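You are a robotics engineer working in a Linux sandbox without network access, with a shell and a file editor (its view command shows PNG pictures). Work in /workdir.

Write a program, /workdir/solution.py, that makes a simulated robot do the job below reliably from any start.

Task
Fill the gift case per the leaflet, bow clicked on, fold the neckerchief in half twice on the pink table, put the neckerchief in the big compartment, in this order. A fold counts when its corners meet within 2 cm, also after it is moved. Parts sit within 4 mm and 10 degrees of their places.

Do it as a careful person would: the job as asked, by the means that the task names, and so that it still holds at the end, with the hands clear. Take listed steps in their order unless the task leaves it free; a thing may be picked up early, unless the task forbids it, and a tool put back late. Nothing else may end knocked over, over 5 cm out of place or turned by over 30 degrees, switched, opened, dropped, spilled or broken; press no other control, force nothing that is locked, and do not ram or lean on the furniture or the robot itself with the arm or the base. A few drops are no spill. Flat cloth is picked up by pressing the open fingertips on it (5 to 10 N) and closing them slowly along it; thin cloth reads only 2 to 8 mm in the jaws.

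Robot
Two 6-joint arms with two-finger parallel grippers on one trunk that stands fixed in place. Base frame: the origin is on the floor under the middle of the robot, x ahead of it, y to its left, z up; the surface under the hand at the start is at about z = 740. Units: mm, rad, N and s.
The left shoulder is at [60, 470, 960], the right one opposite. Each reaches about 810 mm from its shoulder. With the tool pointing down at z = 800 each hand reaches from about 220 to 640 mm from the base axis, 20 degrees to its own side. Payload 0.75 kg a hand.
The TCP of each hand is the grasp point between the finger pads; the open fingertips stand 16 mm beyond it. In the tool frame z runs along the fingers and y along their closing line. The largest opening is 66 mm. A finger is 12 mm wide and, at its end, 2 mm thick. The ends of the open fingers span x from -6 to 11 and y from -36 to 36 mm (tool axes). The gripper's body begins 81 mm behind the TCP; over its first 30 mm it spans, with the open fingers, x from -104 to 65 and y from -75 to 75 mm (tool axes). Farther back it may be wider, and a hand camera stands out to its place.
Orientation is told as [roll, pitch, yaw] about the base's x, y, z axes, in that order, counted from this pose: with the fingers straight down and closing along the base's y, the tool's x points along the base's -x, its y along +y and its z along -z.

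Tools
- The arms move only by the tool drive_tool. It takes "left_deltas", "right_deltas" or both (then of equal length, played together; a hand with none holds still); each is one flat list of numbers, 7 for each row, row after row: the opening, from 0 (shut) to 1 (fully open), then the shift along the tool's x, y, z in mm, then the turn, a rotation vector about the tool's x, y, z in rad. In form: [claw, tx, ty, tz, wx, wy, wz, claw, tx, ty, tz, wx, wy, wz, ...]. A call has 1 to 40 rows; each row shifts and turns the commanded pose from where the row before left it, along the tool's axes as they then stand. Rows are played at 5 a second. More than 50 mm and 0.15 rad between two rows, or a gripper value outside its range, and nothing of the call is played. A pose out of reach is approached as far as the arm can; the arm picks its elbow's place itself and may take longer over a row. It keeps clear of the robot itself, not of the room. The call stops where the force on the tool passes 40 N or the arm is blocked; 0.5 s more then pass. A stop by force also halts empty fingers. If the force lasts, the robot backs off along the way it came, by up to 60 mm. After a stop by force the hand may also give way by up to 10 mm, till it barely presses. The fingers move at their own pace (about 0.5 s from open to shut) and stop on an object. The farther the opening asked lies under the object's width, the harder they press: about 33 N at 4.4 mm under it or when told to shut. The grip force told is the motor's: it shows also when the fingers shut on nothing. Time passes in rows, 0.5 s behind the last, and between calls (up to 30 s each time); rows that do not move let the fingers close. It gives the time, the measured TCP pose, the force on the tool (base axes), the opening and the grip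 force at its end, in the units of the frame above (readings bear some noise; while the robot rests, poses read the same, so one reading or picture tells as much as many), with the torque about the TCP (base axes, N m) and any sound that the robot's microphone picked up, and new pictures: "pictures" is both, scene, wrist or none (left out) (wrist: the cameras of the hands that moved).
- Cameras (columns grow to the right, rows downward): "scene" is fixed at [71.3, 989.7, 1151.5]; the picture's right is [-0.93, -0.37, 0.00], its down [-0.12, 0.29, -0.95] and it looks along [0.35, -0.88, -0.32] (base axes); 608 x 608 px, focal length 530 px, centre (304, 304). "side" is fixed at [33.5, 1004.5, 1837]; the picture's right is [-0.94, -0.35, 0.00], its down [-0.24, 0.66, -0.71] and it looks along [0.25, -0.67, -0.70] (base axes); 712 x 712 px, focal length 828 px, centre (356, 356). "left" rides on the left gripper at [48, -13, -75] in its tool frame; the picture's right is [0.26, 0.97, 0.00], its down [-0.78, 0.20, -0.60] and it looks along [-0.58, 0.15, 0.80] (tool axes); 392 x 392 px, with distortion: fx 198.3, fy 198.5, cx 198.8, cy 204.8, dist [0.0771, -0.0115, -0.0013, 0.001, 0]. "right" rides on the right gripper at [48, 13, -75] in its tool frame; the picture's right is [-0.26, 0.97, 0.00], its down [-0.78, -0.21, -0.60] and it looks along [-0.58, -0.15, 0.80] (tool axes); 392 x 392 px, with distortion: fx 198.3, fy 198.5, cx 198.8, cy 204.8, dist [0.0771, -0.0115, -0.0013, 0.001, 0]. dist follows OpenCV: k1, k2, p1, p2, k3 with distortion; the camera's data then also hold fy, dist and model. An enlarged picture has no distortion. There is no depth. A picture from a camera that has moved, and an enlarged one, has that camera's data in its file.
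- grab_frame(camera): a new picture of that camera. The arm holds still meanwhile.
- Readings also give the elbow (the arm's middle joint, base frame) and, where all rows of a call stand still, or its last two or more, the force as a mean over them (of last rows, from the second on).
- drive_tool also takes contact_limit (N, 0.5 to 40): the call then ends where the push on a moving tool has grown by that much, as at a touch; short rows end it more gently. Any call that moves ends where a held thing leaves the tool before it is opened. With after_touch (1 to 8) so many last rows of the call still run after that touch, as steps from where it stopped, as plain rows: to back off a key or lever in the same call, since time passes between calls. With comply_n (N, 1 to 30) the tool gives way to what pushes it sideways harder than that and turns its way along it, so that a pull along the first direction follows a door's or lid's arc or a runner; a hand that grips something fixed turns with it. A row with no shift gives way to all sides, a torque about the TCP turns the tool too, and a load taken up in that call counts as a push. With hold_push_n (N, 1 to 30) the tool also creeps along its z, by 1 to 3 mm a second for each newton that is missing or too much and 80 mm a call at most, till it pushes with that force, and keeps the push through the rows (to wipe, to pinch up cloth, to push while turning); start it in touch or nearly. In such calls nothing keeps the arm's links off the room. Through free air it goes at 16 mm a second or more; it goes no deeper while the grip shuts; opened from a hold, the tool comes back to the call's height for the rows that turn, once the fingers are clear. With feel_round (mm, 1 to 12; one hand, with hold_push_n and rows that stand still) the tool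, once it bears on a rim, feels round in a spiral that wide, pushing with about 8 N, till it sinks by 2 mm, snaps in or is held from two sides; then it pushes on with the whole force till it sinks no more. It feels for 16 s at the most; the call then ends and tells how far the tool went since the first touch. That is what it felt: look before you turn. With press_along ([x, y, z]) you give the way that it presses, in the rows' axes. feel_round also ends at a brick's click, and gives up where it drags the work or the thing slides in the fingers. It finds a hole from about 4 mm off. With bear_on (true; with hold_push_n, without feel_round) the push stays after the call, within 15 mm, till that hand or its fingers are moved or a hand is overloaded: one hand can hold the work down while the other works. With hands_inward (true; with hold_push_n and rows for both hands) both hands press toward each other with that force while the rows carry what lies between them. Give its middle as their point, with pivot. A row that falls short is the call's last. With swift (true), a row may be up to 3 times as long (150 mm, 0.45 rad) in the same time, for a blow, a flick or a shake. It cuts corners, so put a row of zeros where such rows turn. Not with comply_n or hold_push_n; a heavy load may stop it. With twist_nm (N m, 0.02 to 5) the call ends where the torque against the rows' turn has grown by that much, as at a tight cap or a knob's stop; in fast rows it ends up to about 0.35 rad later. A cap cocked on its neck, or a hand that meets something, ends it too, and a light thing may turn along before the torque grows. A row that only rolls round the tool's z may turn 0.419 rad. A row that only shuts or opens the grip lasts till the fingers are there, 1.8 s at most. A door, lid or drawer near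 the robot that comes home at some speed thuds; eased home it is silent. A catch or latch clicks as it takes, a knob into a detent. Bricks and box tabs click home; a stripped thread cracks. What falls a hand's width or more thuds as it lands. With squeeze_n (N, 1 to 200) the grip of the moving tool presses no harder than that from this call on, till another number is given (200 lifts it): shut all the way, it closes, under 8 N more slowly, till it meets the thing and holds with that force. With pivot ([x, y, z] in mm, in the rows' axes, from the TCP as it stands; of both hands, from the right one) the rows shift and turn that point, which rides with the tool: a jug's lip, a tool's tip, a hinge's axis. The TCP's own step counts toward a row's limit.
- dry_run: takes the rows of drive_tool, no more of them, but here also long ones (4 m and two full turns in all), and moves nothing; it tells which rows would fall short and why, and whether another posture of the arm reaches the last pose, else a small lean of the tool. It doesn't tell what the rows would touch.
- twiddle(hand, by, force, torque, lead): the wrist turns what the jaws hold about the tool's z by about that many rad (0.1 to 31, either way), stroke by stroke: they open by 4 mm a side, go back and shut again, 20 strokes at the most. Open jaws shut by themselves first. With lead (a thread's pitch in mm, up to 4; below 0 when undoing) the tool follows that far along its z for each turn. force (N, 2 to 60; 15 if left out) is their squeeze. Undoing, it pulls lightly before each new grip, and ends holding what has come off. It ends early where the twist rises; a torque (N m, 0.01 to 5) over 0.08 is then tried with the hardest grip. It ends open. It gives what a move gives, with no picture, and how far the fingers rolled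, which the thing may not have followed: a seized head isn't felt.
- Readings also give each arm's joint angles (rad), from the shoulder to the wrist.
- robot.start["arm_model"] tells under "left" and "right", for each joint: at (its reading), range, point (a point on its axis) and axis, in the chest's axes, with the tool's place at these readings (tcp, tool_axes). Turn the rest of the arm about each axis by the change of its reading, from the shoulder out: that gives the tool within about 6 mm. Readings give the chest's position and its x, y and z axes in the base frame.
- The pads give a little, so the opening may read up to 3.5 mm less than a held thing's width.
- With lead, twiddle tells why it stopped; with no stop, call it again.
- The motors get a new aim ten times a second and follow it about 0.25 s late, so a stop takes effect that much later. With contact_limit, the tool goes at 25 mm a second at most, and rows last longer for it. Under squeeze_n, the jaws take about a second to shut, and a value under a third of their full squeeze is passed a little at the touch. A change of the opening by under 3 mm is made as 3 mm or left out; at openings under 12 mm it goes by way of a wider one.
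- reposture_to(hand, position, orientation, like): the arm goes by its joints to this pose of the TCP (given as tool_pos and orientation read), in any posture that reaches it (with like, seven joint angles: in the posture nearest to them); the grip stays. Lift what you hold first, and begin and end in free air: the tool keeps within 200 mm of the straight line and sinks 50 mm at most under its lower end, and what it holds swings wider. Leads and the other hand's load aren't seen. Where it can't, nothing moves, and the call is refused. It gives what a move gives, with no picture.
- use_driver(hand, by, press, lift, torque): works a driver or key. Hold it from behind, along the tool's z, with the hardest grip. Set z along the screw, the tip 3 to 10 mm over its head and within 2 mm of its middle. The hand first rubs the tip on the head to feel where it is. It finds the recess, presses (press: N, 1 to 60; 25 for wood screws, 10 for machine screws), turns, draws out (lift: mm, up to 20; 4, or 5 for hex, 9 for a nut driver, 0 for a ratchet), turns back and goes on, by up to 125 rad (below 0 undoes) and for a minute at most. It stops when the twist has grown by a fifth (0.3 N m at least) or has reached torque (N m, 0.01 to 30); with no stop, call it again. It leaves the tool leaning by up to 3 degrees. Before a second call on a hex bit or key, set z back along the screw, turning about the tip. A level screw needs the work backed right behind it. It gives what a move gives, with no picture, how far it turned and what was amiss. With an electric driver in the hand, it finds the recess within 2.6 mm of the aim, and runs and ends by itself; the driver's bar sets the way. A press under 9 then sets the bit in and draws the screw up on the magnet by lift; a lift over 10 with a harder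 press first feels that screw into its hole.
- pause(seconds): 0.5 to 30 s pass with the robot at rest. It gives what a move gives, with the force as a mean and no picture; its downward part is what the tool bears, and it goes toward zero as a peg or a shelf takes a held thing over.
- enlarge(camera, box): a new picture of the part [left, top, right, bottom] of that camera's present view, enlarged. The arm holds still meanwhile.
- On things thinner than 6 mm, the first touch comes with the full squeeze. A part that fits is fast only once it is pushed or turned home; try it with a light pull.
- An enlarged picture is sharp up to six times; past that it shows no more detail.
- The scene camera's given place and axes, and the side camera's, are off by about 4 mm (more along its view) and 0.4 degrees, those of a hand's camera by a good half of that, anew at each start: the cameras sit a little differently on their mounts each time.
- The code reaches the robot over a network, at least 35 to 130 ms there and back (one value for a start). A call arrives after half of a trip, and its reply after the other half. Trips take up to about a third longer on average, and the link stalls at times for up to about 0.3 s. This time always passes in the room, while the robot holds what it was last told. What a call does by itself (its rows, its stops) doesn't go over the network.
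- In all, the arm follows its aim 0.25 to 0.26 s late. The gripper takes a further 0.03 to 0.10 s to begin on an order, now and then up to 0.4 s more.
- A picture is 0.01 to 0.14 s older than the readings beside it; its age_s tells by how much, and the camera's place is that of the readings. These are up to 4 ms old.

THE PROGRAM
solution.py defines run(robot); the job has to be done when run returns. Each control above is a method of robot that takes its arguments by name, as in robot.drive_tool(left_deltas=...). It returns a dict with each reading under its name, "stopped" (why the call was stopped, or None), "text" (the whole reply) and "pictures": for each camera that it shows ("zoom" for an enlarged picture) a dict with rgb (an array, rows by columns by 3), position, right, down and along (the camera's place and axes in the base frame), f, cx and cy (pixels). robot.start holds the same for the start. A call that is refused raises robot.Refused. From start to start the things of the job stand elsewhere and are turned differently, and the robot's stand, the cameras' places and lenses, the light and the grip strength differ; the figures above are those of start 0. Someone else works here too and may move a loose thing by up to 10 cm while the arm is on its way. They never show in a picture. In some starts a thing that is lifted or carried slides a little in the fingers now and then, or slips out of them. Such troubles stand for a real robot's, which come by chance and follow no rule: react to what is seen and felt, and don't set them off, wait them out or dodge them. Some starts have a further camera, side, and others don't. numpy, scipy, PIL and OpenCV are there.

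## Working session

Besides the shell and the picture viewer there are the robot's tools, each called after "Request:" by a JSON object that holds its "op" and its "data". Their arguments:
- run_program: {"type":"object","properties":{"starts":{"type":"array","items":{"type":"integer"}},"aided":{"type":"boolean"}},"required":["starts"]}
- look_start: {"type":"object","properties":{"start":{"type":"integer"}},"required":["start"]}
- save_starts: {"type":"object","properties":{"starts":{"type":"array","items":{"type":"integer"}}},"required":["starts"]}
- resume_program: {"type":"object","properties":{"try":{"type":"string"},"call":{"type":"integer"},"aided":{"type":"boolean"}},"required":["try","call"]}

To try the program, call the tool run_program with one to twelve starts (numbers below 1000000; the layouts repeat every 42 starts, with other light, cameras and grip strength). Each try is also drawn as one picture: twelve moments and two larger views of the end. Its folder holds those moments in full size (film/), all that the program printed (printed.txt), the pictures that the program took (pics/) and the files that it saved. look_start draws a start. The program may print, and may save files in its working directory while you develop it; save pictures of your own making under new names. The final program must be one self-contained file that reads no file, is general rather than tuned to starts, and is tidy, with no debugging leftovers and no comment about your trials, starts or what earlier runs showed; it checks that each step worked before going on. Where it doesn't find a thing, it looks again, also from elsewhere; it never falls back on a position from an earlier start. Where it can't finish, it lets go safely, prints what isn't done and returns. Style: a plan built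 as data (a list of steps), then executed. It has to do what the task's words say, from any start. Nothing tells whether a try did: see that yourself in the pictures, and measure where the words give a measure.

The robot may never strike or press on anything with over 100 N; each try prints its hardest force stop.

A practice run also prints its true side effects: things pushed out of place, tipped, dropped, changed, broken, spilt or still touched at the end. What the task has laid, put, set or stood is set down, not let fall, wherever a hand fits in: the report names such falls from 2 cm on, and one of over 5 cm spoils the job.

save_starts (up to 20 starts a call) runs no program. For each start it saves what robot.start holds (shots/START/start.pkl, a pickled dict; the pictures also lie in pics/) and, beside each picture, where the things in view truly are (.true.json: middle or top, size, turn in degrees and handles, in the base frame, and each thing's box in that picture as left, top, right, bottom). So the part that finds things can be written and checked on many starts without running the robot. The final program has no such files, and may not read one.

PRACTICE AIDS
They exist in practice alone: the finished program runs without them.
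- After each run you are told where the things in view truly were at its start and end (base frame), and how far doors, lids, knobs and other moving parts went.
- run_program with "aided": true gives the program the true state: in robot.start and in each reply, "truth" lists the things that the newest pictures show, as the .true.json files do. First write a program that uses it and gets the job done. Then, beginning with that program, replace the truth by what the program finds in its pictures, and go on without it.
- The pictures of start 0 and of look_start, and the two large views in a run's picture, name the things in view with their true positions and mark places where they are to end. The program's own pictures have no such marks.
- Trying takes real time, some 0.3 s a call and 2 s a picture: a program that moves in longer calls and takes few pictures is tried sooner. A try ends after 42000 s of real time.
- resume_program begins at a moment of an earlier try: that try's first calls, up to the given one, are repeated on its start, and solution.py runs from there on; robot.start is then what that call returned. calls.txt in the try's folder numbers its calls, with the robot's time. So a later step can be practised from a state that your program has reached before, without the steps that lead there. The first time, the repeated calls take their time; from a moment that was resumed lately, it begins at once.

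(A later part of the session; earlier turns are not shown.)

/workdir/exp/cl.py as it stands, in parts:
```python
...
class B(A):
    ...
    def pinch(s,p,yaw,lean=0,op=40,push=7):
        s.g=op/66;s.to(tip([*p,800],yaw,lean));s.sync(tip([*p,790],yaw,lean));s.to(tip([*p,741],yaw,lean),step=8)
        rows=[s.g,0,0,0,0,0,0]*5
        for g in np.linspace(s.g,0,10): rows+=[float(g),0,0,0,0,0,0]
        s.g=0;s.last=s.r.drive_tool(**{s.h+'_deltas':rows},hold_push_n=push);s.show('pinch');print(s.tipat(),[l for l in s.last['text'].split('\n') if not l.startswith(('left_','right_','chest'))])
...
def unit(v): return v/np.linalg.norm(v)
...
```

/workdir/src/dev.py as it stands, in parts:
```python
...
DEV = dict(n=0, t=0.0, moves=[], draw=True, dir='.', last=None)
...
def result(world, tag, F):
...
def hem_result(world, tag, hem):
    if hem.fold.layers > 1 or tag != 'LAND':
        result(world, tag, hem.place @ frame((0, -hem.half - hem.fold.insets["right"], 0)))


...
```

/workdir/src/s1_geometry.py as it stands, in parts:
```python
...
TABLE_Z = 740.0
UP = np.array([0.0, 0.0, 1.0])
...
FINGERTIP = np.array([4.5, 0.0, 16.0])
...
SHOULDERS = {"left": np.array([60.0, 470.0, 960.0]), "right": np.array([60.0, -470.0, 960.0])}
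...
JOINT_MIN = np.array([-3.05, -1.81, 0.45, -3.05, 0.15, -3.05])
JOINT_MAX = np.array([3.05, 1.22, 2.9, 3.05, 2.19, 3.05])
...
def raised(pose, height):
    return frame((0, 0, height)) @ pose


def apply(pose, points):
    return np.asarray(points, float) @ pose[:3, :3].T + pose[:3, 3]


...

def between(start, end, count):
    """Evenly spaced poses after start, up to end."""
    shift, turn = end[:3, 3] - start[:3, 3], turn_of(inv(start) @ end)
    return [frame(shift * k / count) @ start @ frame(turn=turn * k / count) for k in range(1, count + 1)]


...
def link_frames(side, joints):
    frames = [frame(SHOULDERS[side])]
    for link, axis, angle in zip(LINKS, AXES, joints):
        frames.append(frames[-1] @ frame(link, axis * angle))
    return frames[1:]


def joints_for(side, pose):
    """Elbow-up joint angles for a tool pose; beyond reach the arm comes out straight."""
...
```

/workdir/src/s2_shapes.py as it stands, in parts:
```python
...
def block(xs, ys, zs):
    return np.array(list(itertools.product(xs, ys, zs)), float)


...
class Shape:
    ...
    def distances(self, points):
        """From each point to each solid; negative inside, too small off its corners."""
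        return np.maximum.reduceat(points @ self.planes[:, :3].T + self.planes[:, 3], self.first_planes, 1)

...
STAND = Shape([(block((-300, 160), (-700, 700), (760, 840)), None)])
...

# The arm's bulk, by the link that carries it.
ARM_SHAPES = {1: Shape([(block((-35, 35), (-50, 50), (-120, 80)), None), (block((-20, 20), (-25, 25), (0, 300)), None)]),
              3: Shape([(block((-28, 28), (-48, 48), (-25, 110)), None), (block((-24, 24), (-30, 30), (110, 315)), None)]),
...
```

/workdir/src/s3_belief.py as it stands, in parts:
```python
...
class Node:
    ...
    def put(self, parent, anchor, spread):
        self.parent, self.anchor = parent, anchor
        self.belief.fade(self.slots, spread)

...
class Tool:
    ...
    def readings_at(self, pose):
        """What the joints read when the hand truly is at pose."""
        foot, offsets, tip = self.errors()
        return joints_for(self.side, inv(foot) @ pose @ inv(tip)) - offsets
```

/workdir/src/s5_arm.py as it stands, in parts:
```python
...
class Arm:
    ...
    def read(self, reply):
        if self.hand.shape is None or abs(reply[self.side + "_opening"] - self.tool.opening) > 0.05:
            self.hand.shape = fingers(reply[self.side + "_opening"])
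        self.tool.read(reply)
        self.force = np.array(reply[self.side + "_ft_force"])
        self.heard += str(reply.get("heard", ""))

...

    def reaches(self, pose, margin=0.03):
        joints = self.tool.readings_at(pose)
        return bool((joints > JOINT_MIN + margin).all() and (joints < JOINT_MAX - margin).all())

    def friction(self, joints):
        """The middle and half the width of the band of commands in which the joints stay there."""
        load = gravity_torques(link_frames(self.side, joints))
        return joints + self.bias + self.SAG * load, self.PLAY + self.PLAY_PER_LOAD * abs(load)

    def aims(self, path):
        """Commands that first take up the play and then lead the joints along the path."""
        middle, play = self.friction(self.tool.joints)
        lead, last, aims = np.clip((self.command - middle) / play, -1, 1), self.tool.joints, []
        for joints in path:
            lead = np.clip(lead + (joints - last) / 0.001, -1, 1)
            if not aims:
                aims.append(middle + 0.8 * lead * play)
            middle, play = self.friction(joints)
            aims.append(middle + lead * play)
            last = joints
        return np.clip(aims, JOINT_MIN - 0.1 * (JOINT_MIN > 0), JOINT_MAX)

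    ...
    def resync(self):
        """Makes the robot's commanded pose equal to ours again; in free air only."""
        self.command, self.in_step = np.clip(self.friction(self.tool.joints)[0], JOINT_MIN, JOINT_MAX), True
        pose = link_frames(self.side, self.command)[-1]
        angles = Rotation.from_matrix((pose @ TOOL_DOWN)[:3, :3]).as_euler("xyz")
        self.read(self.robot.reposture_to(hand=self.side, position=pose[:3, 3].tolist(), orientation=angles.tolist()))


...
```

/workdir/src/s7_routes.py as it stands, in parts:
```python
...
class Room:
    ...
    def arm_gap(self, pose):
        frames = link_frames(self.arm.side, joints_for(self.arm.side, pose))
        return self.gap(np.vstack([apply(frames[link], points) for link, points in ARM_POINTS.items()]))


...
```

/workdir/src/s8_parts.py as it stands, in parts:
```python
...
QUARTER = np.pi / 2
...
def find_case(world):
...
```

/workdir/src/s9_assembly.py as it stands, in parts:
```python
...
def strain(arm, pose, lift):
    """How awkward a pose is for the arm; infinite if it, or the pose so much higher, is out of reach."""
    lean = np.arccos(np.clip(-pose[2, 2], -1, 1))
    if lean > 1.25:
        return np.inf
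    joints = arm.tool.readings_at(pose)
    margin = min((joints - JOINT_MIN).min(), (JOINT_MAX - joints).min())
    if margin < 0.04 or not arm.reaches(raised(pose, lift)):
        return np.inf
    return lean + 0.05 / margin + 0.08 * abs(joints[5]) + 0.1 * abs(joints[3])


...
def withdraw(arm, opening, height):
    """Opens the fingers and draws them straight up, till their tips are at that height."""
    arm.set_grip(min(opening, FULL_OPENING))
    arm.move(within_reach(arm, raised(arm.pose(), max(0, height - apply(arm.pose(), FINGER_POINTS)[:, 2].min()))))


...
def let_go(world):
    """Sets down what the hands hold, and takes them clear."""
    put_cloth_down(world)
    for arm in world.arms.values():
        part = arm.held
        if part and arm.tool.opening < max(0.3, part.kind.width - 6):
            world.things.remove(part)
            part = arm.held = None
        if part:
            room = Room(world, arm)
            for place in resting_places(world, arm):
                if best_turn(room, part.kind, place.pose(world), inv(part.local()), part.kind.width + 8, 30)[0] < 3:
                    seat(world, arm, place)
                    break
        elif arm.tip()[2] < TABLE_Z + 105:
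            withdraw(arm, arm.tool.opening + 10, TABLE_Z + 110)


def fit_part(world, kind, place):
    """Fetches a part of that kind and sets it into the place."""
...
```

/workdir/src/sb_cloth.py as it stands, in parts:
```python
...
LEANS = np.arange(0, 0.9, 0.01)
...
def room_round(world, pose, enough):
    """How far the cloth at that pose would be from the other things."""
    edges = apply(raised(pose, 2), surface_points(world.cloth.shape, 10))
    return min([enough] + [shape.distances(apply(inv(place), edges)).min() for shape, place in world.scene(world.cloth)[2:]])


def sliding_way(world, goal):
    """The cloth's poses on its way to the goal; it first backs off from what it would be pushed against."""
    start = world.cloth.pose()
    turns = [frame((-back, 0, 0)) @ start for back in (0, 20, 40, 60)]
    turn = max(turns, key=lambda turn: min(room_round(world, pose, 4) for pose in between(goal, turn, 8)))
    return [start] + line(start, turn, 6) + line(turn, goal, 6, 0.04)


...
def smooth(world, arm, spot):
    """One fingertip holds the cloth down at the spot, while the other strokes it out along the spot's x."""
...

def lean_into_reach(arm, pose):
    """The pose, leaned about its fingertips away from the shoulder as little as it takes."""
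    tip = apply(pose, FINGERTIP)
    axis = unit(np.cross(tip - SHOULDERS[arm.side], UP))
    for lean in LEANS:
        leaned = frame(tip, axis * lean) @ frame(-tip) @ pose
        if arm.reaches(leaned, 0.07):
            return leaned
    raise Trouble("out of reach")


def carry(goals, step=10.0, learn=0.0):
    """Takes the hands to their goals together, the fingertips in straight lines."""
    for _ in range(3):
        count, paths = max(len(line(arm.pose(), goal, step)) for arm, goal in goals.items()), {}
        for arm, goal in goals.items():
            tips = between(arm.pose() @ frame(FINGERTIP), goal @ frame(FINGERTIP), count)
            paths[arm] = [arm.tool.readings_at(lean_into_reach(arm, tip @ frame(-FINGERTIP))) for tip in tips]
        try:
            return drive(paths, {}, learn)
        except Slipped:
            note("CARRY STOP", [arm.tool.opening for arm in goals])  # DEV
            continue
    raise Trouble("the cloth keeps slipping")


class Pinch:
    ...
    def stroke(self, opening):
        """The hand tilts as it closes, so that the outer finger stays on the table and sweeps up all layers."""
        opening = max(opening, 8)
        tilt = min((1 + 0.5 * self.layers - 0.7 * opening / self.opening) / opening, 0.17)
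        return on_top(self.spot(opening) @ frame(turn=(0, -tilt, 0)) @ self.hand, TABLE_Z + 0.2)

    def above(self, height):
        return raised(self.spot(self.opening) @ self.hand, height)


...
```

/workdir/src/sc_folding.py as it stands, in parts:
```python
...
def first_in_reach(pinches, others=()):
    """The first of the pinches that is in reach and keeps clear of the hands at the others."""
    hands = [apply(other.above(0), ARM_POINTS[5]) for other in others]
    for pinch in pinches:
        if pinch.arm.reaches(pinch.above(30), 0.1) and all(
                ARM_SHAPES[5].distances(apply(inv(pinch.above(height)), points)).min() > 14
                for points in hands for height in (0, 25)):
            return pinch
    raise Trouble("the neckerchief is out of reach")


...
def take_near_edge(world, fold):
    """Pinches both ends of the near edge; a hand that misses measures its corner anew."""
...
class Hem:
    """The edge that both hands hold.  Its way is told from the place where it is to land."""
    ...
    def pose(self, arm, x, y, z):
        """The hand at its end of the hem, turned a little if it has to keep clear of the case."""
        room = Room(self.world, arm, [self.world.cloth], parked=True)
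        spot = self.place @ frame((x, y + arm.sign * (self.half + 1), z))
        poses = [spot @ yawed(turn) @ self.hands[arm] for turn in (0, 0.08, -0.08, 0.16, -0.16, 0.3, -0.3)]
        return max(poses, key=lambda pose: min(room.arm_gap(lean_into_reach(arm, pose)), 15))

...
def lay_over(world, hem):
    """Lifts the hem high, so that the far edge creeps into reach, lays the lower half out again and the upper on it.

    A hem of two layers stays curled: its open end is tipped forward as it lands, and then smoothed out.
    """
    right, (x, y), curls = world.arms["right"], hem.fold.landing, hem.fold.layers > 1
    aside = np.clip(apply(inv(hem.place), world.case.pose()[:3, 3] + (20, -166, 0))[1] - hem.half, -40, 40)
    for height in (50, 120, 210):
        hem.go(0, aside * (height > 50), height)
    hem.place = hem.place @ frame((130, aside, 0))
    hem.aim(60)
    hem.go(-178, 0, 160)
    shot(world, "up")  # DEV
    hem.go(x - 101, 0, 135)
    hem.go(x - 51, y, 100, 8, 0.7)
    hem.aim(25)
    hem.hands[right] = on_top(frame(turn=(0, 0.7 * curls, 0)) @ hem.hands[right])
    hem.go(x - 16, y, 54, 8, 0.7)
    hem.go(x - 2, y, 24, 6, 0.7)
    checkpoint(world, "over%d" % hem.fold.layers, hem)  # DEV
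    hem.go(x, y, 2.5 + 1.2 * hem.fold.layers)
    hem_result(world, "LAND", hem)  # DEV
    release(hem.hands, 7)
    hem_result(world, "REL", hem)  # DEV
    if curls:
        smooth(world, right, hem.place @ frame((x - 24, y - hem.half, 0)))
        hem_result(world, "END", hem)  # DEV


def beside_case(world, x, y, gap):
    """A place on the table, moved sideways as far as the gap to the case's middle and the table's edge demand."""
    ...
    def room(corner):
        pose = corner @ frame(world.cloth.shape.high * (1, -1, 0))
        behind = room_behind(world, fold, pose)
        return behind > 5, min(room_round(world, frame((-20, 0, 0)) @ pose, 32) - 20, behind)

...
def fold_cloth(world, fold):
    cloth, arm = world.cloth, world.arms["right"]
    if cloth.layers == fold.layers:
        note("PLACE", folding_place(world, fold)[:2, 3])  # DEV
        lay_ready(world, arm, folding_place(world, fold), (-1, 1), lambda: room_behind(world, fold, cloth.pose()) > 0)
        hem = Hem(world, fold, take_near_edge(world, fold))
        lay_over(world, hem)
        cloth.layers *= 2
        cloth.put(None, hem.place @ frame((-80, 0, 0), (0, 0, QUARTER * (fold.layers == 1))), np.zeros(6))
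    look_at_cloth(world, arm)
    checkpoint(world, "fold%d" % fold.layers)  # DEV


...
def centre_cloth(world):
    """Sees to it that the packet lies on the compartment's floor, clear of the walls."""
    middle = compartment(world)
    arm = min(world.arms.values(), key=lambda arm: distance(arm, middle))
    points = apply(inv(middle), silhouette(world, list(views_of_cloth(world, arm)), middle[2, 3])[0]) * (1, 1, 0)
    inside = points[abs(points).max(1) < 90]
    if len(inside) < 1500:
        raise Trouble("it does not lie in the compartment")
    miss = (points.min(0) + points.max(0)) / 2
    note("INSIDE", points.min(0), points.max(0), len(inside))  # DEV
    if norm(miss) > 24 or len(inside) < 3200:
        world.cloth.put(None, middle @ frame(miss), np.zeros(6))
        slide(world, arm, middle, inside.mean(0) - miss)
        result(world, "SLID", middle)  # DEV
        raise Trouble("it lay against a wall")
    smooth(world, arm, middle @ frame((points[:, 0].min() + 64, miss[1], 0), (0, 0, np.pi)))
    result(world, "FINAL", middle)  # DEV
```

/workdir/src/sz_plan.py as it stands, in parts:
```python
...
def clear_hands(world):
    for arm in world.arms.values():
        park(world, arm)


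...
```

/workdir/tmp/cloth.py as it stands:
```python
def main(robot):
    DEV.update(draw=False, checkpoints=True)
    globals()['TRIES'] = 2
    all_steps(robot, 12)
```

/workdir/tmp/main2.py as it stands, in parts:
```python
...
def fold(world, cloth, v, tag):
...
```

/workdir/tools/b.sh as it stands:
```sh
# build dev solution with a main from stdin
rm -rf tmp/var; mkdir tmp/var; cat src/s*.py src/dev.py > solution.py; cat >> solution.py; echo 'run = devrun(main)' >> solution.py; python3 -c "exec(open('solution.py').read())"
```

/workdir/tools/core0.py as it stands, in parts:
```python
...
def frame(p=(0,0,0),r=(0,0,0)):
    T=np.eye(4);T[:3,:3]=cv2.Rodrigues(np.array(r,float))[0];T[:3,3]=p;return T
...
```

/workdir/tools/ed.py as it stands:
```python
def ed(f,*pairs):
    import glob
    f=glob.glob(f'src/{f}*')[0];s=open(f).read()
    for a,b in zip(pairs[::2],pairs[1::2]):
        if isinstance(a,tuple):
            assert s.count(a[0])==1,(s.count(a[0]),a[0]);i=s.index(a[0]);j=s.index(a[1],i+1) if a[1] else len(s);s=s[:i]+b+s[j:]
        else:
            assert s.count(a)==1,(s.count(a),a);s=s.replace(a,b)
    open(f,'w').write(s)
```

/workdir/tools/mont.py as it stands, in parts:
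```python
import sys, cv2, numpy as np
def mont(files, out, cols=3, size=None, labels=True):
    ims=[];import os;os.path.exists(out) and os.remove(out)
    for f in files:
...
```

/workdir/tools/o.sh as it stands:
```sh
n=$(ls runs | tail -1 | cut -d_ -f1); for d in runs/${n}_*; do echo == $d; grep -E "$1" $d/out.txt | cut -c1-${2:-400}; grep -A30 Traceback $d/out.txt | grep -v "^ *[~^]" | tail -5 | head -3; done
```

```bash
cd /workdir && cp -r src tmp/src_066 && python3 - <<'E'
exec(open('tools/ed.py').read())
ed('s1','''def between(start, end, count):''','''def best_of(options, merit, enough):
    """The first option whose merit is enough, or else the best."""
    rated = []
    for option in options:
        rated.append((merit(option), option))
        if rated[-1][0] >= enough:
            break
    return max(rated, key=lambda entry: entry[0])[1]


def between(start, end, count):''')
ed('s2','''# The arm's bulk, by''','''# The rail that the fingers run on, and the arm's bulk, by''', '''ARM_SHAPES = {1:''','''RAIL = block((-20, 20), (-75, 75), (-70, -85, -100))
ARM_SHAPES = {1:''')
ed('s5',('    def reaches(self','    def friction'),'''    def leeway(self, pose):
        """How far the joints are from their limits at that pose."""
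        joints = self.tool.readings_at(pose)
        return min((joints - JOINT_MIN).min(), (JOINT_MAX - joints).min())

    def reaches(self, pose):
        return self.leeway(pose) > 0.03

    def allowed(self, joints):
        """The nearest command that the robot takes: within the joints' ranges, and clear of its stand."""
        joints = np.clip(joints, JOINT_MIN - 0.1 * (JOINT_MIN > 0), JOINT_MAX)
        pose = link_frames(self.side, joints)[-1]
        lack = 22.5 - STAND.distances(apply(pose, RAIL)).min()
        return joints_for(self.side, frame((lack, 0, 0)) @ pose) if lack > 0 else joints

''','''        return np.clip(aims, JOINT_MIN - 0.1 * (JOINT_MIN > 0), JOINT_MAX)''','''        return [self.allowed(aim) for aim in aims]''')
ed('s9','''    joints = arm.tool.readings_at(pose)
    margin = min((joints - JOINT_MIN).min(), (JOINT_MAX - joints).min())
    if margin < 0.04 or not arm.reaches(raised(pose, lift)):
        return np.inf
    return lean + 0.05 / margin + 0.08 * abs(joints[5]) + 0.1 * abs(joints[3])''','''    leeway = arm.leeway(pose)
    if leeway < 0.04 or not arm.reaches(raised(pose, lift)):
        return np.inf
    return lean + 0.05 / leeway + abs(arm.tool.readings_at(pose)) @ (0, 0, 0, 0.1, 0, 0.08)''',
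'''        elif arm.tip()[2] < TABLE_Z + 105:
            withdraw(arm, arm.tool.opening + 10, TABLE_Z + 110)
''','''        elif arm.tip()[2] < TABLE_Z + 105:
            withdraw(arm, arm.tool.opening + 10, TABLE_Z + 110)
        if not arm.in_step and not arm.held:
            arm.resync()
''')
ed('s8','''    for arm in world.arms.values():
        arm.resync()
    find_case(world)''','''    world.racks, world.parts, world.things = [], [], []
    find_case(world)''')
ed('sb',('def lean_into_reach','def carry'),'''def lean_into_reach(arm, pose):
    """The pose, leaned about its fingertips towards or away from the shoulder as little as it takes."""
    tip = apply(pose, FINGERTIP)
    axis = unit(np.cross(tip - SHOULDERS[arm.side], UP))
    leans = sorted(np.r_[LEANS, -LEANS[1:25]], key=abs)
    return best_of((frame(tip, axis * lean) @ frame(-tip) @ pose for lean in leans), arm.leeway, 0.07)


''','''    turn = max(turns, key=lambda turn: min(room_round(world, pose, 4) for pose in between(goal, turn, 8)))''',
'''    turn = best_of(turns, lambda turn: min(room_round(world, pose, 4) for pose in between(goal, turn, 8)), 4)''')
ed('sc','''pinch.arm.reaches(pinch.above(30), 0.1) and all(''','''pinch.arm.leeway(pinch.above(30)) > 0.1 and pinch.arm.leeway(pinch.stroke(0)) > -0.07 and all(''',
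'''        return max(poses, key=lambda pose: min(room.arm_gap(lean_into_reach(arm, pose)), 15))''',
'''        return best_of(poses, lambda pose: room.arm_gap(lean_into_reach(arm, pose)), 15)''',
'''    hem_result(world, "REL", hem)  # DEV
    if curls:
        smooth(world, right, hem.place @ frame((x - 24, y - hem.half, 0)))
        hem_result(world, "END", hem)  # DEV
''','''    hem_result(world, "REL", hem)  # DEV
    world.cloth.layers *= 2
    world.cloth.put(None, hem.place @ frame((-80, 0, 0), (0, 0, 0 if curls else QUARTER)), np.zeros(6))
    if curls:
        smooth(world, right, hem.place @ frame((x - 24, y - hem.half, 0)))
        hem_result(world, "END", hem)  # DEV
''','''        hem = Hem(world, fold, take_near_edge(world, fold))
        lay_over(world, hem)
        cloth.layers *= 2
        cloth.put(None, hem.place @ frame((-80, 0, 0), (0, 0, QUARTER * (fold.layers == 1))), np.zeros(6))
''','''        lay_over(world, Hem(world, fold, take_near_edge(world, fold)))
''','''    smooth(world, arm, middle @ frame((points[:, 0].min() + 64, miss[1], 0), (0, 0, np.pi)))
    result(world, "FINAL", middle)  # DEV
''','')
E
cat tmp/cloth.py | sh tools/b.sh
```

```text
(no output)
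```

Request:
{"op": "run_program", "data": {"starts": [5,9,17,18,47,51], "aided": true}}

```text
start 5: the program ran to its end; ended at 421 s after 242 calls; force stops 0; side effects: none; picture: runs/068_start5/film.png
truly, at the start (base frame, mm): long divider middle [415.0, 202.0, 765.0], turned 0.0 degrees; short divider middle [285.0, 333.0, 765.0], turned -90.0 degrees; short divider middle [285.0, 297.0, 765.0], turned -90.0 degrees; short divider middle [285.0, 261.0, 765.0], turned -90.0 degrees; greeting card middle [285.0, 369.0, 767.0], turned 0.0 degrees; soap box middle [672.0, 214.0, 779.0], turned 159.0 degrees; rose water bottle middle [521.0, 252.0, 785.0], turned 88.0 degrees; amber oil bottle middle [565.0, 422.0, 785.0], turned -13.0 degrees; incense box middle [579.0, 353.0, 779.0], turned 22.0 degrees; red bow middle [337.0, 464.0, 752.0], turned 40.0 degrees; neckerchief middle [432.0, -327.0, 740.0], its own corners [[268.0, -151.0, 740.0], [256.0, -491.0, 740.0], [596.0, -503.0, 740.0], [608.0, -163.0, 740.0]], 100% lying open; pink table top [580.0, -70.0, 740.0], turned -90.0 degrees; big compartment top [447.0, 45.0, 746.0], turned -90.0 degrees; gift case middle [415.0, 45.0, 765.0], turned -90.0 degrees
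truly, at the end (base frame, mm): long divider middle [415.0, 202.0, 765.0], turned 0.0 degrees; short divider middle [285.0, 333.0, 765.0], turned -90.0 degrees; short divider middle [285.0, 297.0, 765.0], turned -90.0 degrees; short divider middle [285.0, 261.0, 765.0], turned -90.0 degrees; greeting card middle [285.0, 369.0, 767.0], turned 0.0 degrees; soap box middle [672.0, 214.0, 779.0], turned 159.0 degrees; rose water bottle middle [521.0, 252.0, 785.0], turned 88.0 degrees; amber oil bottle middle [565.0, 422.0, 785.0], turned -13.0 degrees; incense box middle [579.0, 353.0, 779.0], turned 22.0 degrees; red bow middle [337.0, 464.0, 752.0], turned 40.0 degrees; neckerchief middle [416.0, 61.0, 749.0], its own corners [[355.0, -10.0, 746.0], [358.0, -7.0, 756.0], [362.0, -7.0, 750.0], [354.0, -9.0, 746.0]], 20% lying open; pink table top [580.0, -70.0, 740.0], turned -90.0 degrees; big compartment top [426.0, 66.0, 746.0], turned -90.0 degrees; gift case middle [394.0, 66.0, 765.0], turned -90.0 degrees; gift case leaflet middle [714.0, -75.0, 873.0], turned -93.0 degrees

start 9: the program ran to its end; ended at 438 s after 252 calls; force stops 0; side effects: none; picture: runs/068_start9/film.png
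truly, at the start (base frame, mm): long divider middle [415.0, 202.0, 765.0], turned 0.0 degrees; short divider middle [285.0, 333.0, 765.0], turned -90.0 degrees; short divider middle [285.0, 297.0, 765.0], turned -90.0 degrees; short divider middle [285.0, 261.0, 765.0], turned -90.0 degrees; greeting card middle [285.0, 369.0, 767.0], turned 0.0 degrees; soap box middle [463.0, 302.0, 779.0], turned 13.0 degrees; rose water bottle middle [481.0, 430.0, 785.0], turned -144.0 degrees; amber oil bottle middle [585.0, 247.0, 785.0], turned 162.0 degrees; incense box middle [626.0, 356.0, 779.0], turned -103.0 degrees; red bow middle [371.0, 318.0, 752.0], turned 40.0 degrees; neckerchief middle [457.0, -299.0, 740.0], its own corners [[335.0, -92.0, 740.0], [250.0, -421.0, 740.0], [579.0, -506.0, 740.0], [664.0, -177.0, 743.0]], 100% lying open; pink table top [580.0, -70.0, 740.0], turned -90.0 degrees; big compartment top [447.0, 45.0, 746.0], turned -90.0 degrees; gift case middle [415.0, 45.0, 765.0], turned -90.0 degrees; gift case leaflet middle [721.0, -24.0, 873.0], turned -98.0 degrees
truly, at the end (base frame, mm): long divider middle [415.0, 202.0, 765.0], turned 0.0 degrees; short divider middle [285.0, 333.0, 765.0], turned -90.0 degrees; short divider middle [285.0, 297.0, 765.0], turned -90.0 degrees; short divider middle [285.0, 261.0, 765.0], turned -90.0 degrees; greeting card middle [285.0, 369.0, 767.0], turned 0.0 degrees; soap box middle [463.0, 302.0, 779.0], turned 13.0 degrees; rose water bottle middle [481.0, 430.0, 785.0], turned -144.0 degrees; amber oil bottle middle [585.0, 247.0, 785.0], turned 162.0 degrees; incense box middle [626.0, 356.0, 779.0], turned -103.0 degrees; red bow middle [371.0, 318.0, 752.0], turned 40.0 degrees; neckerchief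 middle [423.0, 73.0, 750.0], its own corners [[352.0, 11.0, 747.0], [355.0, 6.0, 748.0], [367.0, -6.0, 746.0], [355.0, 18.0, 746.0]], 20% lying open; pink table top [580.0, -70.0, 740.0], turned -90.0 degrees; big compartment top [426.0, 68.0, 746.0], turned -90.0 degrees; gift case middle [394.0, 68.0, 765.0], turned -90.0 degrees; gift case leaflet middle [721.0, -24.0, 873.0], turned -98.0 degrees

start 17: the program ran to its end; ended at 471 s after 275 calls; force stops 0; side effects: none; picture: runs/068_start17/film.png
truly, at the start (base frame, mm): long divider middle [415.0, 202.0, 765.0], turned 0.0 degrees; short divider middle [285.0, 333.0, 765.0], turned -90.0 degrees; short divider middle [285.0, 297.0, 765.0], turned -90.0 degrees; short divider middle [285.0, 261.0, 765.0], turned -90.0 degrees; greeting card middle [285.0, 369.0, 767.0], turned 0.0 degrees; soap box middle [437.0, 489.0, 779.0], turned 96.0 degrees; rose water bottle middle [450.0, 307.0, 785.0], turned -84.0 degrees; amber oil bottle middle [458.0, 409.0, 785.0], turned 64.0 degrees; incense box middle [650.0, 324.0, 779.0], turned 66.0 degrees; red bow middle [556.0, 283.0, 752.0], turned -3.0 degrees; neckerchief middle [465.0, -291.0, 740.0], its own corners [[280.0, -138.0, 740.0], [313.0, -476.0, 740.0], [651.0, -443.0, 740.0], [618.0, -106.0, 743.0]], 100% lying open; pink table top [580.0, -70.0, 740.0], turned -90.0 degrees; big compartment top [447.0, 45.0, 746.0], turned -90.0 degrees; gift case middle [415.0, 45.0, 765.0], turned -90.0 degrees; gift case leaflet middle [695.0, -72.0, 873.0], turned -89.0 degrees
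truly, at the end (base frame, mm): long divider middle [415.0, 202.0, 765.0], turned 0.0 degrees; short divider middle [285.0, 333.0, 765.0], turned -90.0 degrees; short divider middle [285.0, 297.0, 765.0], turned -90.0 degrees; short divider middle [285.0, 261.0, 765.0], turned -90.0 degrees; greeting card middle [285.0, 369.0, 767.0], turned 0.0 degrees; soap box middle [437.0, 489.0, 779.0], turned 96.0 degrees; rose water bottle middle [450.0, 307.0, 785.0], turned -84.0 degrees; amber oil bottle middle [458.0, 409.0, 785.0], turned 64.0 degrees; incense box middle [650.0, 324.0, 779.0], turned 66.0 degrees; red bow middle [556.0, 283.0, 752.0], turned -3.0 degrees; neckerchief middle [409.0, 70.0, 750.0], its own corners [[354.0, -1.0, 751.0], [361.0, 12.0, 755.0], [346.0, 4.0, 757.0], [358.0, -2.0, 746.0]], 21% lying open; pink table top [580.0, -70.0, 740.0], turned -90.0 degrees; big compartment top [426.0, 68.0, 746.0], turned -90.0 degrees; gift case middle [395.0, 67.0, 765.0], turned -90.0 degrees; gift case leaflet middle [695.0, -72.0, 873.0], turned -89.0 degrees

start 18: the program ran to its end; ended at 419 s after 249 calls; force stops 0; side effects: none; picture: runs/068_start18/film.png
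truly, at the start (base frame, mm): long divider middle [415.0, 202.0, 765.0], turned 0.0 degrees; short divider middle [285.0, 333.0, 765.0], turned -90.0 degrees; short divider middle [285.0, 297.0, 765.0], turned -90.0 degrees; short divider middle [285.0, 261.0, 765.0], turned -90.0 degrees; greeting card middle [285.0, 369.0, 767.0], turned 0.0 degrees; soap box middle [613.0, 341.0, 779.0], turned -69.0 degrees; rose water bottle middle [410.0, 388.0, 785.0], turned 171.0 degrees; amber oil bottle middle [331.0, 481.0, 785.0], turned -145.0 degrees; incense box middle [415.0, 261.0, 779.0], turned -44.0 degrees; red bow middle [520.0, 366.0, 752.0], turned 172.0 degrees; neckerchief middle [404.0, -292.0, 740.0], its own corners [[263.0, -97.0, 740.0], [209.0, -433.0, 740.0], [545.0, -487.0, 740.0], [599.0, -151.0, 740.0]], 100% lying open; pink table top [580.0, -70.0, 740.0], turned -90.0 degrees; big compartment top [447.0, 45.0, 746.0], turned -90.0 degrees; gift case middle [415.0, 45.0, 765.0], turned -90.0 degrees; gift case leaflet middle [720.0, 29.0, 873.0], turned -92.0 degrees
truly, at the end (base frame, mm): long divider middle [415.0, 202.0, 765.0], turned 0.0 degrees; short divider middle [285.0, 333.0, 765.0], turned -90.0 degrees; short divider middle [285.0, 297.0, 765.0], turned -90.0 degrees; short divider middle [285.0, 261.0, 765.0], turned -90.0 degrees; greeting card middle [285.0, 369.0, 767.0], turned 0.0 degrees; soap box middle [613.0, 341.0, 779.0], turned -69.0 degrees; rose water bottle middle [410.0, 388.0, 785.0], turned 171.0 degrees; amber oil bottle middle [331.0, 481.0, 785.0], turned -145.0 degrees; incense box middle [415.0, 261.0, 779.0], turned -44.0 degrees; red bow middle [520.0, 366.0, 752.0], turned 172.0 degrees; neckerchief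 middle [421.0, 62.0, 750.0], its own corners [[365.0, -8.0, 746.0], [370.0, -9.0, 753.0], [372.0, -8.0, 756.0], [371.0, -8.0, 746.0]], 19% lying open; pink table top [580.0, -70.0, 740.0], turned -90.0 degrees; big compartment top [428.0, 64.0, 746.0], turned -90.0 degrees; gift case middle [397.0, 64.0, 765.0], turned -90.0 degrees; gift case leaflet middle [720.0, 29.0, 873.0], turned -92.0 degrees

start 47: the program ran to its end; ended at 441 s after 252 calls; force stops 0; side effects: none; picture: runs/068_start47/film.png
truly, at the start (base frame, mm): long divider middle [415.0, 202.0, 765.0], turned 0.0 degrees; short divider middle [285.0, 333.0, 765.0], turned -90.0 degrees; short divider middle [285.0, 297.0, 765.0], turned -90.0 degrees; short divider middle [285.0, 261.0, 765.0], turned -90.0 degrees; greeting card middle [285.0, 369.0, 767.0], turned 0.0 degrees; soap box middle [672.0, 214.0, 779.0], turned 159.0 degrees; rose water bottle middle [521.0, 252.0, 785.0], turned 88.0 degrees; amber oil bottle middle [565.0, 422.0, 785.0], turned -13.0 degrees; incense box middle [579.0, 353.0, 779.0], turned 22.0 degrees; red bow middle [337.0, 464.0, 752.0], turned 40.0 degrees; neckerchief middle [432.0, -327.0, 740.0], its own corners [[268.0, -151.0, 740.0], [256.0, -491.0, 740.0], [596.0, -503.0, 740.0], [608.0, -163.0, 740.0]], 100% lying open; pink table top [580.0, -70.0, 740.0], turned -90.0 degrees; big compartment top [447.0, 45.0, 746.0], turned -90.0 degrees; gift case middle [415.0, 45.0, 765.0], turned -90.0 degrees; gift case leaflet middle [714.0, -75.0, 873.0], turned -93.0 degrees
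truly, at the end (base frame, mm): long divider middle [415.0, 202.0, 765.0], turned 0.0 degrees; short divider middle [285.0, 333.0, 765.0], turned -90.0 degrees; short divider middle [285.0, 297.0, 765.0], turned -90.0 degrees; short divider middle [285.0, 261.0, 765.0], turned -90.0 degrees; greeting card middle [285.0, 369.0, 767.0], turned 0.0 degrees; soap box middle [672.0, 214.0, 779.0], turned 159.0 degrees; rose water bottle middle [521.0, 252.0, 785.0], turned 88.0 degrees; amber oil bottle middle [565.0, 422.0, 785.0], turned -13.0 degrees; incense box middle [579.0, 353.0, 779.0], turned 22.0 degrees; red bow middle [337.0, 464.0, 752.0], turned 40.0 degrees; neckerchief middle [415.0, 59.0, 750.0], its own corners [[347.0, -4.0, 746.0], [349.0, -6.0, 753.0], [347.0, 9.0, 751.0], [349.0, -2.0, 746.0]], 19% lying open; pink table top [580.0, -70.0, 740.0], turned -90.0 degrees; big compartment top [426.0, 66.0, 746.0], turned -90.0 degrees; gift case middle [394.0, 66.0, 765.0], turned -90.0 degrees; gift case leaflet middle [714.0, -75.0, 873.0], turned -93.0 degrees

start 51: the program ran to its end; ended at 454 s after 255 calls; force stops 0; side effects: none; picture: runs/068_start51/film.png
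truly, at the start (base frame, mm): long divider middle [415.0, 202.0, 765.0], turned 0.0 degrees; short divider middle [285.0, 333.0, 765.0], turned -90.0 degrees; short divider middle [285.0, 297.0, 765.0], turned -90.0 degrees; short divider middle [285.0, 261.0, 765.0], turned -90.0 degrees; greeting card middle [285.0, 369.0, 767.0], turned 0.0 degrees; soap box middle [463.0, 302.0, 779.0], turned 13.0 degrees; rose water bottle middle [481.0, 430.0, 785.0], turned -144.0 degrees; amber oil bottle middle [585.0, 247.0, 785.0], turned 162.0 degrees; incense box middle [626.0, 356.0, 779.0], turned -103.0 degrees; red bow middle [371.0, 318.0, 752.0], turned 40.0 degrees; neckerchief middle [457.0, -299.0, 740.0], its own corners [[335.0, -92.0, 740.0], [250.0, -421.0, 740.0], [579.0, -506.0, 740.0], [664.0, -177.0, 743.0]], 100% lying open; pink table top [580.0, -70.0, 740.0], turned -90.0 degrees; big compartment top [447.0, 45.0, 746.0], turned -90.0 degrees; gift case middle [415.0, 45.0, 765.0], turned -90.0 degrees; gift case leaflet middle [721.0, -24.0, 873.0], turned -98.0 degrees
truly, at the end (base frame, mm): long divider middle [415.0, 202.0, 765.0], turned 0.0 degrees; short divider middle [285.0, 333.0, 765.0], turned -90.0 degrees; short divider middle [285.0, 297.0, 765.0], turned -90.0 degrees; short divider middle [285.0, 261.0, 765.0], turned -90.0 degrees; greeting card middle [285.0, 369.0, 767.0], turned 0.0 degrees; soap box middle [463.0, 302.0, 779.0], turned 13.0 degrees; rose water bottle middle [481.0, 430.0, 785.0], turned -144.0 degrees; amber oil bottle middle [585.0, 247.0, 785.0], turned 162.0 degrees; incense box middle [626.0, 356.0, 779.0], turned -103.0 degrees; red bow middle [371.0, 318.0, 752.0], turned 40.0 degrees; neckerchief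 middle [418.0, 69.0, 749.0], its own corners [[360.0, -6.0, 746.0], [350.0, 0.0, 748.0], [369.0, -13.0, 750.0], [367.0, 3.0, 746.0]], 20% lying open; big compartment top [428.0, 67.0, 746.0], turned -90.0 degrees; gift case middle [396.0, 67.0, 765.0], turned -90.0 degrees; gift case leaflet middle [721.0, -24.0, 873.0], turned -98.0 degrees
```

```bash
cd /workdir; sh tools/o.sh '(REL1|END|INCASE|SLID).* gap|TROUBLE|PLACE|INSIDE|TEST|STOP.*(force|reach)' 160
```

```text
== runs/068_start17
77 PLACE [ 256. -145.]
131 TEST ['r', 'l'] [0.0, 1.8]
144 TEST ['r'] [1.8]
171 REL1 gap 16 xy 16 [[1,-4,7],[-14,8,3]] [17,-8] 11 0.50
208 PLACE [ 253.5 -145. ]
265 TEST ['r', 'l'] [1.8, 1.8]
312 END4 gap 20 xy 20 [[0,-1,6],[-14,8,9],[-6,-10,7]] [38,5] 17 0.24
440 TEST ['r'] [2.4]
455 INCASE4 gap 17 xy 17 [[-1,-4,5],[-14,3,9],[-6,-12,11]] [70,-65] 28 0.21
470 INSIDE [ -87.7 -101.6    0. ] [63.7 79.9  0. ] 5096
== runs/068_start18
74 PLACE [ 266.  -145.7]
128 TEST ['r', 'l'] [1.7, 1.4]
158 REL1 gap 15 xy 9 [[4,-8,12],[-1,5,4]] [0,-7] 12 0.48
196 PLACE [ 268.5 -145.7]
254 TEST ['r', 'l'] [1.9, 1.7]
303 END4 gap 11 xy 10 [[-2,-5,0],[-6,0,9],[-10,1,5]] [1,2] 19 0.23
388 TEST ['r'] [2.3]
404 INCASE4 gap 12 xy 7 [[0,-6,0],[1,-1,7],[0,1,10]] [73,-54] 32 0.19
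419 INSIDE [-85.9 -72.    0. ] [78. 90.  0.] 4881
== runs/068_start47
78 PLACE [ 263.5 -147.7]
128 TEST ['r', 'l'] [1.8, 1.8]
155 REL1 gap 14 xy 12 [[0,-5,8],[6,10,8]] [-2,-5] 9 0.48
194 PLACE [ 266.  -147.6]
252 TEST ['r', 'l'] [1.8, 1.8]
304 END4 gap 20 xy 20 [[0,0,1],[0,2,4],[-20,-3,4]] [38,3] 25 0.22
409 TEST ['r'] [2.4]
425 INCASE4 gap 15 xy 15 [[2,-2,0],[4,0,7],[-11,-2,5]] [70,-73] 34 0.19
441 INSIDE [-73.7 -74.2   0. ] [72.2 75.9  0. ] 4785
== runs/068_start5
77 PLACE [ 261.  -153.2]
127 TEST ['r', 'l'] [1.9, 1.7]
159 REL1 gap 10 xy 8 [[-6,-5,6],[2,4,1]] [-1,-6] 9 0.48
198 PLACE [ 261.  -153.1]
255 TEST ['r', 'l'] [1.9, 1.9]
305 END4 gap 10 xy 8 [[0,3,1],[-2,5,8],[-7,4,7]] [4,-4] 26 0.23
389 TEST ['r'] [3.4]
405 INCASE4 gap 11 xy 8 [[1,1,0],[-2,4,10],[-2,8,4]] [75,-67] 27 0.20
421 INSIDE [-71.8 -78.    0. ] [73.9 78.2  0. ] 5004
== runs/068_start51
78 PLACE [ 271. -145.]
155 TEST ['r', 'l'] [1.8, 1.8]
183 REL1 gap 15 xy 11 [[2,6,9],[4,11,10]] [1,-3] 10 0.48
223 PLACE [ 271. -145.]
283 TEST ['r', 'l'] [1.8, 2.1]
334 END4 gap 18 xy 18 [[9,-6,0],[1,-15,3],[10,1,5]] [-11,8] 18 0.23
422 TEST ['r'] [2.8]
438 INCASE4 gap 23 xy 23 [[9,-7,0],[3,-17,2],[16,2,4]] [65,-61] 25 0.20
454 INSIDE [-89.6 -79.6   0. ] [67.7 85.7  0. ] 4813
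== runs/068_start9
77 PLACE [ 268.5 -145. ]
149 TEST ['r', 'l'] [1.7, 1.2]
176 REL1 gap 8 xy 7 [[0,4,0],[2,7,4]] [1,-5] 7 0.49
213 PLACE [ 266. -145.]
272 TEST ['r', 'l'] [1.9, 1.9]
323 END4 gap 20 xy 20 [[7,-1,0],[10,7,1],[17,11,0]] [-2,-3] 26 0.23
406 TEST ['r'] [2.6]
422 INCASE4 gap 27 xy 27 [[7,-3,1],[12,0,2],[24,12,0]] [51,-71] 36 0.20
438 INSIDE [-87.9 -68.1   0. ] [64.1 86.   0. ] 5010
```

```bash
cd /workdir && for d in runs/06[2-8]_*; do if grep -qE "INCASE" $d/out.txt 2>/dev/null; then echo "== ${d#runs/} $(grep PLACE $d/out.txt | tail -1 | cut -d' ' -f3-)"; grep -E "REL1|HELD2|LAND2|REL2|END[24]|FLAT4|INCASE4" $d/out.txt | cut -d' ' -f2- | sed -E 's/ xy [0-9]+//; s/ gap//'| cut -c1-90; fi; done | tail -130
```

```text
FLAT4 11 [[-1,1,1],[-3,8,6],[-10,2,5]] [70,-76] 18 0.24
INCASE4 12 [[1,2,0],[-2,10,6],[-3,4,7]] [48,-70] 35 0.21
== 063_start23 
REL1 12 [[-7,-2,5],[2,7,10]] [0,-7] 10 0.49
HELD2 [[-14,-14,8],[-4,-19,-1]] [] 19 24
LAND2 34 [[1,9,4],[-24,4,24],[-26,-1,10]] [-4,-5] 24 0.23
REL2 19 [[1,9,3],[-5,8,3],[-16,0,3]] [-4,-5] 18 0.23
END2 17 [[2,8,3],[-3,-2,1],[-15,5,3]] [-1,-5] 18 0.23
FLAT4 17 [[2,7,3],[-3,-2,1],[-15,6,2]] [72,-80] 18 0.23
INCASE4 13 [[2,8,2],[1,-4,1],[-9,2,1]] [60,-55] 35 0.21
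== 063_start26 
REL1 10 [[3,-7,7],[3,3,7]] [0,-5] 9 0.50
HELD2 [[-13,-15,7],[-2,-21,4]] [] 24 22
LAND2 37 [[-3,-4,8],[-27,-6,25],[-25,-9,15]] [-2,1] 25 0.24
REL2 24 [[-2,-4,5],[-13,-12,16],[-17,-10,10]] [-2,1] 25 0.24
END2 12 [[-2,-6,1],[-4,-3,7],[-9,-5,6]] [-1,2] 25 0.24
FLAT4 12 [[-2,-5,1],[-5,-2,6],[-10,-4,6]] [76,-71] 26 0.24
INCASE4 10 [[-3,-7,3],[-3,-1,9],[-3,2,8]] [58,-64] 28 0.21
== 063_start3 
REL1 12 [[9,-8,2],[2,5,5]] [0,-6] 6 0.49
HELD2 [[-5,-19,1],[-2,-20,3]] [] 26 19
LAND2 35 [[-3,-8,0],[-29,-12,16],[-25,-11,13]] [-2,4] 21 0.24
REL2 23 [[-3,-9,0],[-17,-11,11],[-18,-12,8]] [-2,4] 19 0.24
END2 13 [[-4,-9,0],[-1,-1,4],[-10,-8,4]] [3,5] 20 0.24
FLAT4 11 [[-3,-9,0],[-1,-1,4],[-8,-6,5]] [78,-70] 20 0.23
INCASE4 15 [[-1,-10,0],[8,1,3],[5,-3,5]] [55,-52] 33 0.21
== 064_start0 
REL1 10 [[-4,-3,7],[7,6,5]] [0,-3] 10 0.48
HELD2 [[-12,-7,1],[-2,-15,0]] [] 29 16
LAND2 34 [[2,-1,1],[-26,7,19],[-23,2,9]] [-4,-4] 31 0.22
REL2 20 [[1,-1,1],[-13,7,12],[-7,3,6]] [-4,-3] 31 0.21
END2 14 [[2,-1,2],[1,11,8],[4,6,9]] [-2,-2] 30 0.22
FLAT4 13 [[1,0,2],[1,11,6],[3,6,7]] [73,-76] 27 0.22
INCASE4 13 [[2,-2,2],[2,10,8],[9,2,9]] [51,-52] 43 0.19
== 064_start13 
REL1 18 [[0,-9,16],[5,7,8]] [-7,-4] 16 0.48
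HELD2 [[-14,-16,9],[-5,-19,3]] [] 17 21
LAND2 29 [[-8,-5,14],[-19,-3,21],[-22,-4,12]] [-4,1] 21 0.23
REL2 21 [[-7,-4,13],[-9,1,14],[-16,-4,12]] [-2,2] 19 0.22
END2 14 [[-10,-10,0],[-4,-1,2],[-2,-1,2]] [-1,4] 18 0.23
FLAT4 13 [[-9,-10,0],[-4,-1,2],[-1,0,2]] [80,-68] 19 0.23
INCASE4 16 [[-9,-10,0],[-3,-4,2],[3,0,1]] [60,-66] 35 0.21
== 064_start21 
REL1 9 [[1,-4,8],[4,7,3]] [0,-6] 9 0.48
HELD2 [[-9,-18,1],[-2,-22,2]] [] 23 28
LAND2 33 [[-2,-4,7],[-26,-7,18],[-20,-9,14]] [-3,1] 22 0.23
REL2 19 [[-1,-6,3],[-13,-5,13],[-11,-10,4]] [-3,1] 18 0.23
END2 15 [[-1,-6,2],[2,-1,13],[-10,-6,4]] [-3,2] 18 0.24
FLAT4 15 [[-2,-6,1],[1,-4,13],[-10,-8,3]] [83,-66] 17 0.23
INCASE4 16 [[-2,-8,3],[9,0,12],[0,-7,6]] [91,-58] 33 0.20
== 064_start49 
REL1 12 [[-1,-4,11],[3,8,6]] [-1,-6] 17 0.48
HELD2 [[-11,-13,4],[-4,-20,3]] [] 22 18
LAND2 24 [[1,2,4],[-16,2,18],[-18,2,16]] [-6,-6] 31 0.22
REL2 12 [[1,1,3],[-5,5,4],[-11,1,5]] [-3,-5] 32 0.21
END2 5 [[1,0,2],[-3,2,2],[1,4,2]] [-2,-4] 32 0.21
FLAT4 5 [[1,0,2],[-4,2,2],[-1,2,3]] [76,-76] 27 0.22
INCASE4 7 [[1,-2,1],[-4,-2,2],[3,0,1]] [56,-57] 30 0.19
== 064_start53 
REL1 12 [[0,-5,5],[8,9,1]] [-7,-4] 10 0.49
HELD2 [[-3,-12,11],[-3,-13,4]] [] 27 15
LAND2 24 [[-3,-8,4],[-16,-2,18],[-21,-2,12]] [-3,3] 23 0.20
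REL2 11 [[-4,-9,3],[-1,-3,2],[-5,-4,3]] [-4,4] 23 0.21
END2 17 [[-5,-9,2],[7,-4,0],[9,0,0]] [-2,4] 24 0.21
FLAT4 17 [[-5,-9,2],[6,-5,0],[9,0,0]] [65,-69] 18 0.21
INCASE4 22 [[-4,-12,1],[6,-4,2],[12,3,1]] [40,-54] 28 0.19
== 066_start25 [ 268.5 -145. ]
REL1 15 [[-3,-13,7],[1,6,0]] [-2,-5] 11 0.48
HELD2 [[-4,-21,2],[-4,-21,9]] [] 18 23
LAND2 30 [[-6,1,6],[-28,-3,12],[-24,-2,17]] [-2,-6] 32 0.23
REL2 20 [[-6,-2,1],[-16,-2,12],[-14,-2,12]] [-3,-5] 33 0.23
END2 15 [[-6,-2,1],[-1,8,11],[-10,8,7]] [-4,-6] 32 0.23
FLAT4 14 [[-5,-2,1],[-1,7,11],[-10,7,7]] [77,-73] 30 0.22
INCASE4 16 [[-7,-5,0],[-2,5,11],[-6,8,7]] [80,-60] 32 0.20
== 066_start31 [ 286.  -149.2]
REL1 11 [[-3,-3,8],[-1,5,10]] [-2,-4] 10 0.48
HELD2 [[-10,-15,6],[-3,-22,4]] [] 15 17
LAND2 32 [[0,1,8],[-26,4,18],[-19,-3,16]] [-6,-4] 34 0.22
REL2 19 [[0,1,3],[-11,9,12],[-11,-1,6]] [-5,-3] 32 0.22
END2 9 [[0,2,0],[-1,8,5],[-1,3,6]] [1,-2] 32 0.23
FLAT4 9 [[1,1,0],[1,7,6],[0,4,7]] [75,-76] 30 0.23
INCASE4 15 [[0,-4,0],[-2,7,8],[5,7,9]] [78,-66] 36 0.21
== 068_start17 [ 253.5 -145. ]
REL1 16 [[1,-4,7],[-14,8,3]] [17,-8] 11 0.50
HELD2 [[0,-5,1],[-8,-19,12]] [] 14 18
LAND2 32 [[-1,-2,5],[-25,9,12],[-19,0,25]] [-3,-1] 25 0.24
REL2 19 [[-1,-2,5],[-15,9,9],[-3,-6,8]] [-3,-1] 17 0.24
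END4 20 [[0,-1,6],[-14,8,9],[-6,-10,7]] [38,5] 17 0.24
FLAT4 20 [[0,-2,5],[-14,9,9],[-10,-10,5]] [73,-84] 17 0.24
INCASE4 17 [[-1,-4,5],[-14,3,9],[-6,-12,11]] [70,-65] 28 0.21
== 068_start18 [ 268.5 -145.7]
REL1 15 [[4,-8,12],[-1,5,4]] [0,-7] 12 0.48
HELD2 [[-5,-16,0],[-13,-21,1]] [] 14 18
LAND2 34 [[-5,0,16],[-30,-4,10],[-28,-8,18]] [-3,1] 20 0.23
REL2 25 [[-4,-5,2],[-23,-4,9],[-19,-9,14]] [-3,1] 20 0.23
END4 11 [[-2,-5,0],[-6,0,9],[-10,1,5]] [1,2] 19 0.23
FLAT4 12 [[0,-4,0],[-5,1,6],[-9,1,6]] [78,-67] 17 0.22
INCASE4 12 [[0,-6,0],[1,-1,7],[0,1,10]] [73,-54] 32 0.19
== 068_start47 [ 266.  -147.6]
REL1 14 [[0,-5,8],[6,10,8]] [-2,-5] 9 0.48
HELD2 [[-12,-21,11],[-3,-20,3]] [] 17 22
LAND2 34 [[1,1,5],[-28,-3,20],[-22,1,15]] [-4,-5] 24 0.23
REL2 21 [[1,0,4],[0,3,7],[-20,-1,4]] [-7,-4] 25 0.23
END4 20 [[0,0,1],[0,2,4],[-20,-3,4]] [38,3] 25 0.22
FLAT4 20 [[1,-1,1],[-1,1,4],[-19,1,4]] [60,-96] 23 0.22
INCASE4 15 [[2,-2,0],[4,0,7],[-11,-2,5]] [70,-73] 34 0.19
== 068_start5 [ 261.  -153.1]
REL1 10 [[-6,-5,6],[2,4,1]] [-1,-6] 9 0.48
HELD2 [[-5,-12,1],[-1,-22,3]] [] 17 21
LAND2 33 [[0,8,6],[-29,4,17],[-23,-4,15]] [-3,-4] 26 0.23
REL2 21 [[0,8,5],[-16,4,13],[-15,-4,7]] [-3,-4] 27 0.23
END4 10 [[0,3,1],[-2,5,8],[-7,4,7]] [4,-4] 26 0.23
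FLAT4 10 [[0,2,1],[-2,4,8],[-8,3,6]] [78,-70] 25 0.23
INCASE4 11 [[1,1,0],[-2,4,10],[-2,8,4]] [75,-67] 27 0.20
== 068_start51 [ 271. -145.]
REL1 15 [[2,6,9],[4,11,10]] [1,-3] 10 0.48
HELD2 [[-4,-28,11],[-3,-21,4]] [] 16 18
LAND2 23 [[8,-3,9],[-3,-8,15],[-13,-3,17]] [-15,0] 27 0.22
REL2 16 [[9,0,6],[0,-12,11],[-4,-5,8]] [-14,6] 23 0.23
END4 18 [[9,-6,0],[1,-15,3],[10,1,5]] [-11,8] 18 0.23
FLAT4 19 [[9,-8,0],[0,-16,4],[11,0,5]] [70,-73] 17 0.23
INCASE4 23 [[9,-7,0],[3,-17,2],[16,2,4]] [65,-61] 25 0.20
== 068_start9 [ 266. -145.]
REL1 8 [[0,4,0],[2,7,4]] [1,-5] 7 0.49
HELD2 [[-6,-13,4],[-2,-21,3]] [] 17 20
LAND2 31 [[9,3,0],[-15,7,20],[-17,3,17]] [-9,-6] 24 0.23
REL2 12 [[8,1,1],[4,11,3],[1,3,5]] [-10,-3] 24 0.23
END4 20 [[7,-1,0],[10,7,1],[17,11,0]] [-2,-3] 26 0.23
FLAT4 20 [[6,-2,0],[10,1,1],[18,9,0]] [59,-85] 23 0.23
INCASE4 27 [[7,-3,1],[12,0,2],[24,12,0]] [51,-71] 36 0.20
```

```bash
cd /workdir && ls runs/068_start9/*.jpg | xargs -n1 basename | tr '\n' ' '; python3 tools/mont.py tmp/m.png 5 400 runs/068_start9/c*_{LAND2,REL2,END4,FLAT4,INCASE4}*.jpg runs/068_start51/c*_{LAND2,REL2,END4,FLAT4,INCASE4}*.jpg runs/068_start47/c*_{LAND2,REL2,END4,FLAT4,INCASE4}*.jpg
```

```text
c05_up1.jpg c08_REL1.jpg c16_up2.jpg c19_LAND2.jpg c20_REL2.jpg c21_END4.jpg c26_FLAT4.jpg c27_INCASE4.jpg s01.jpg s02.jpg s03.jpg s04.jpg s06.jpg s07.jpg s09.jpg s10.jpg s11.jpg s12.jpg s13.jpg s14.jpg s15.jpg s17.jpg s18.jpg s22.jpg s23.jpg s24.jpg s25.jpg s28.jpg 
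```

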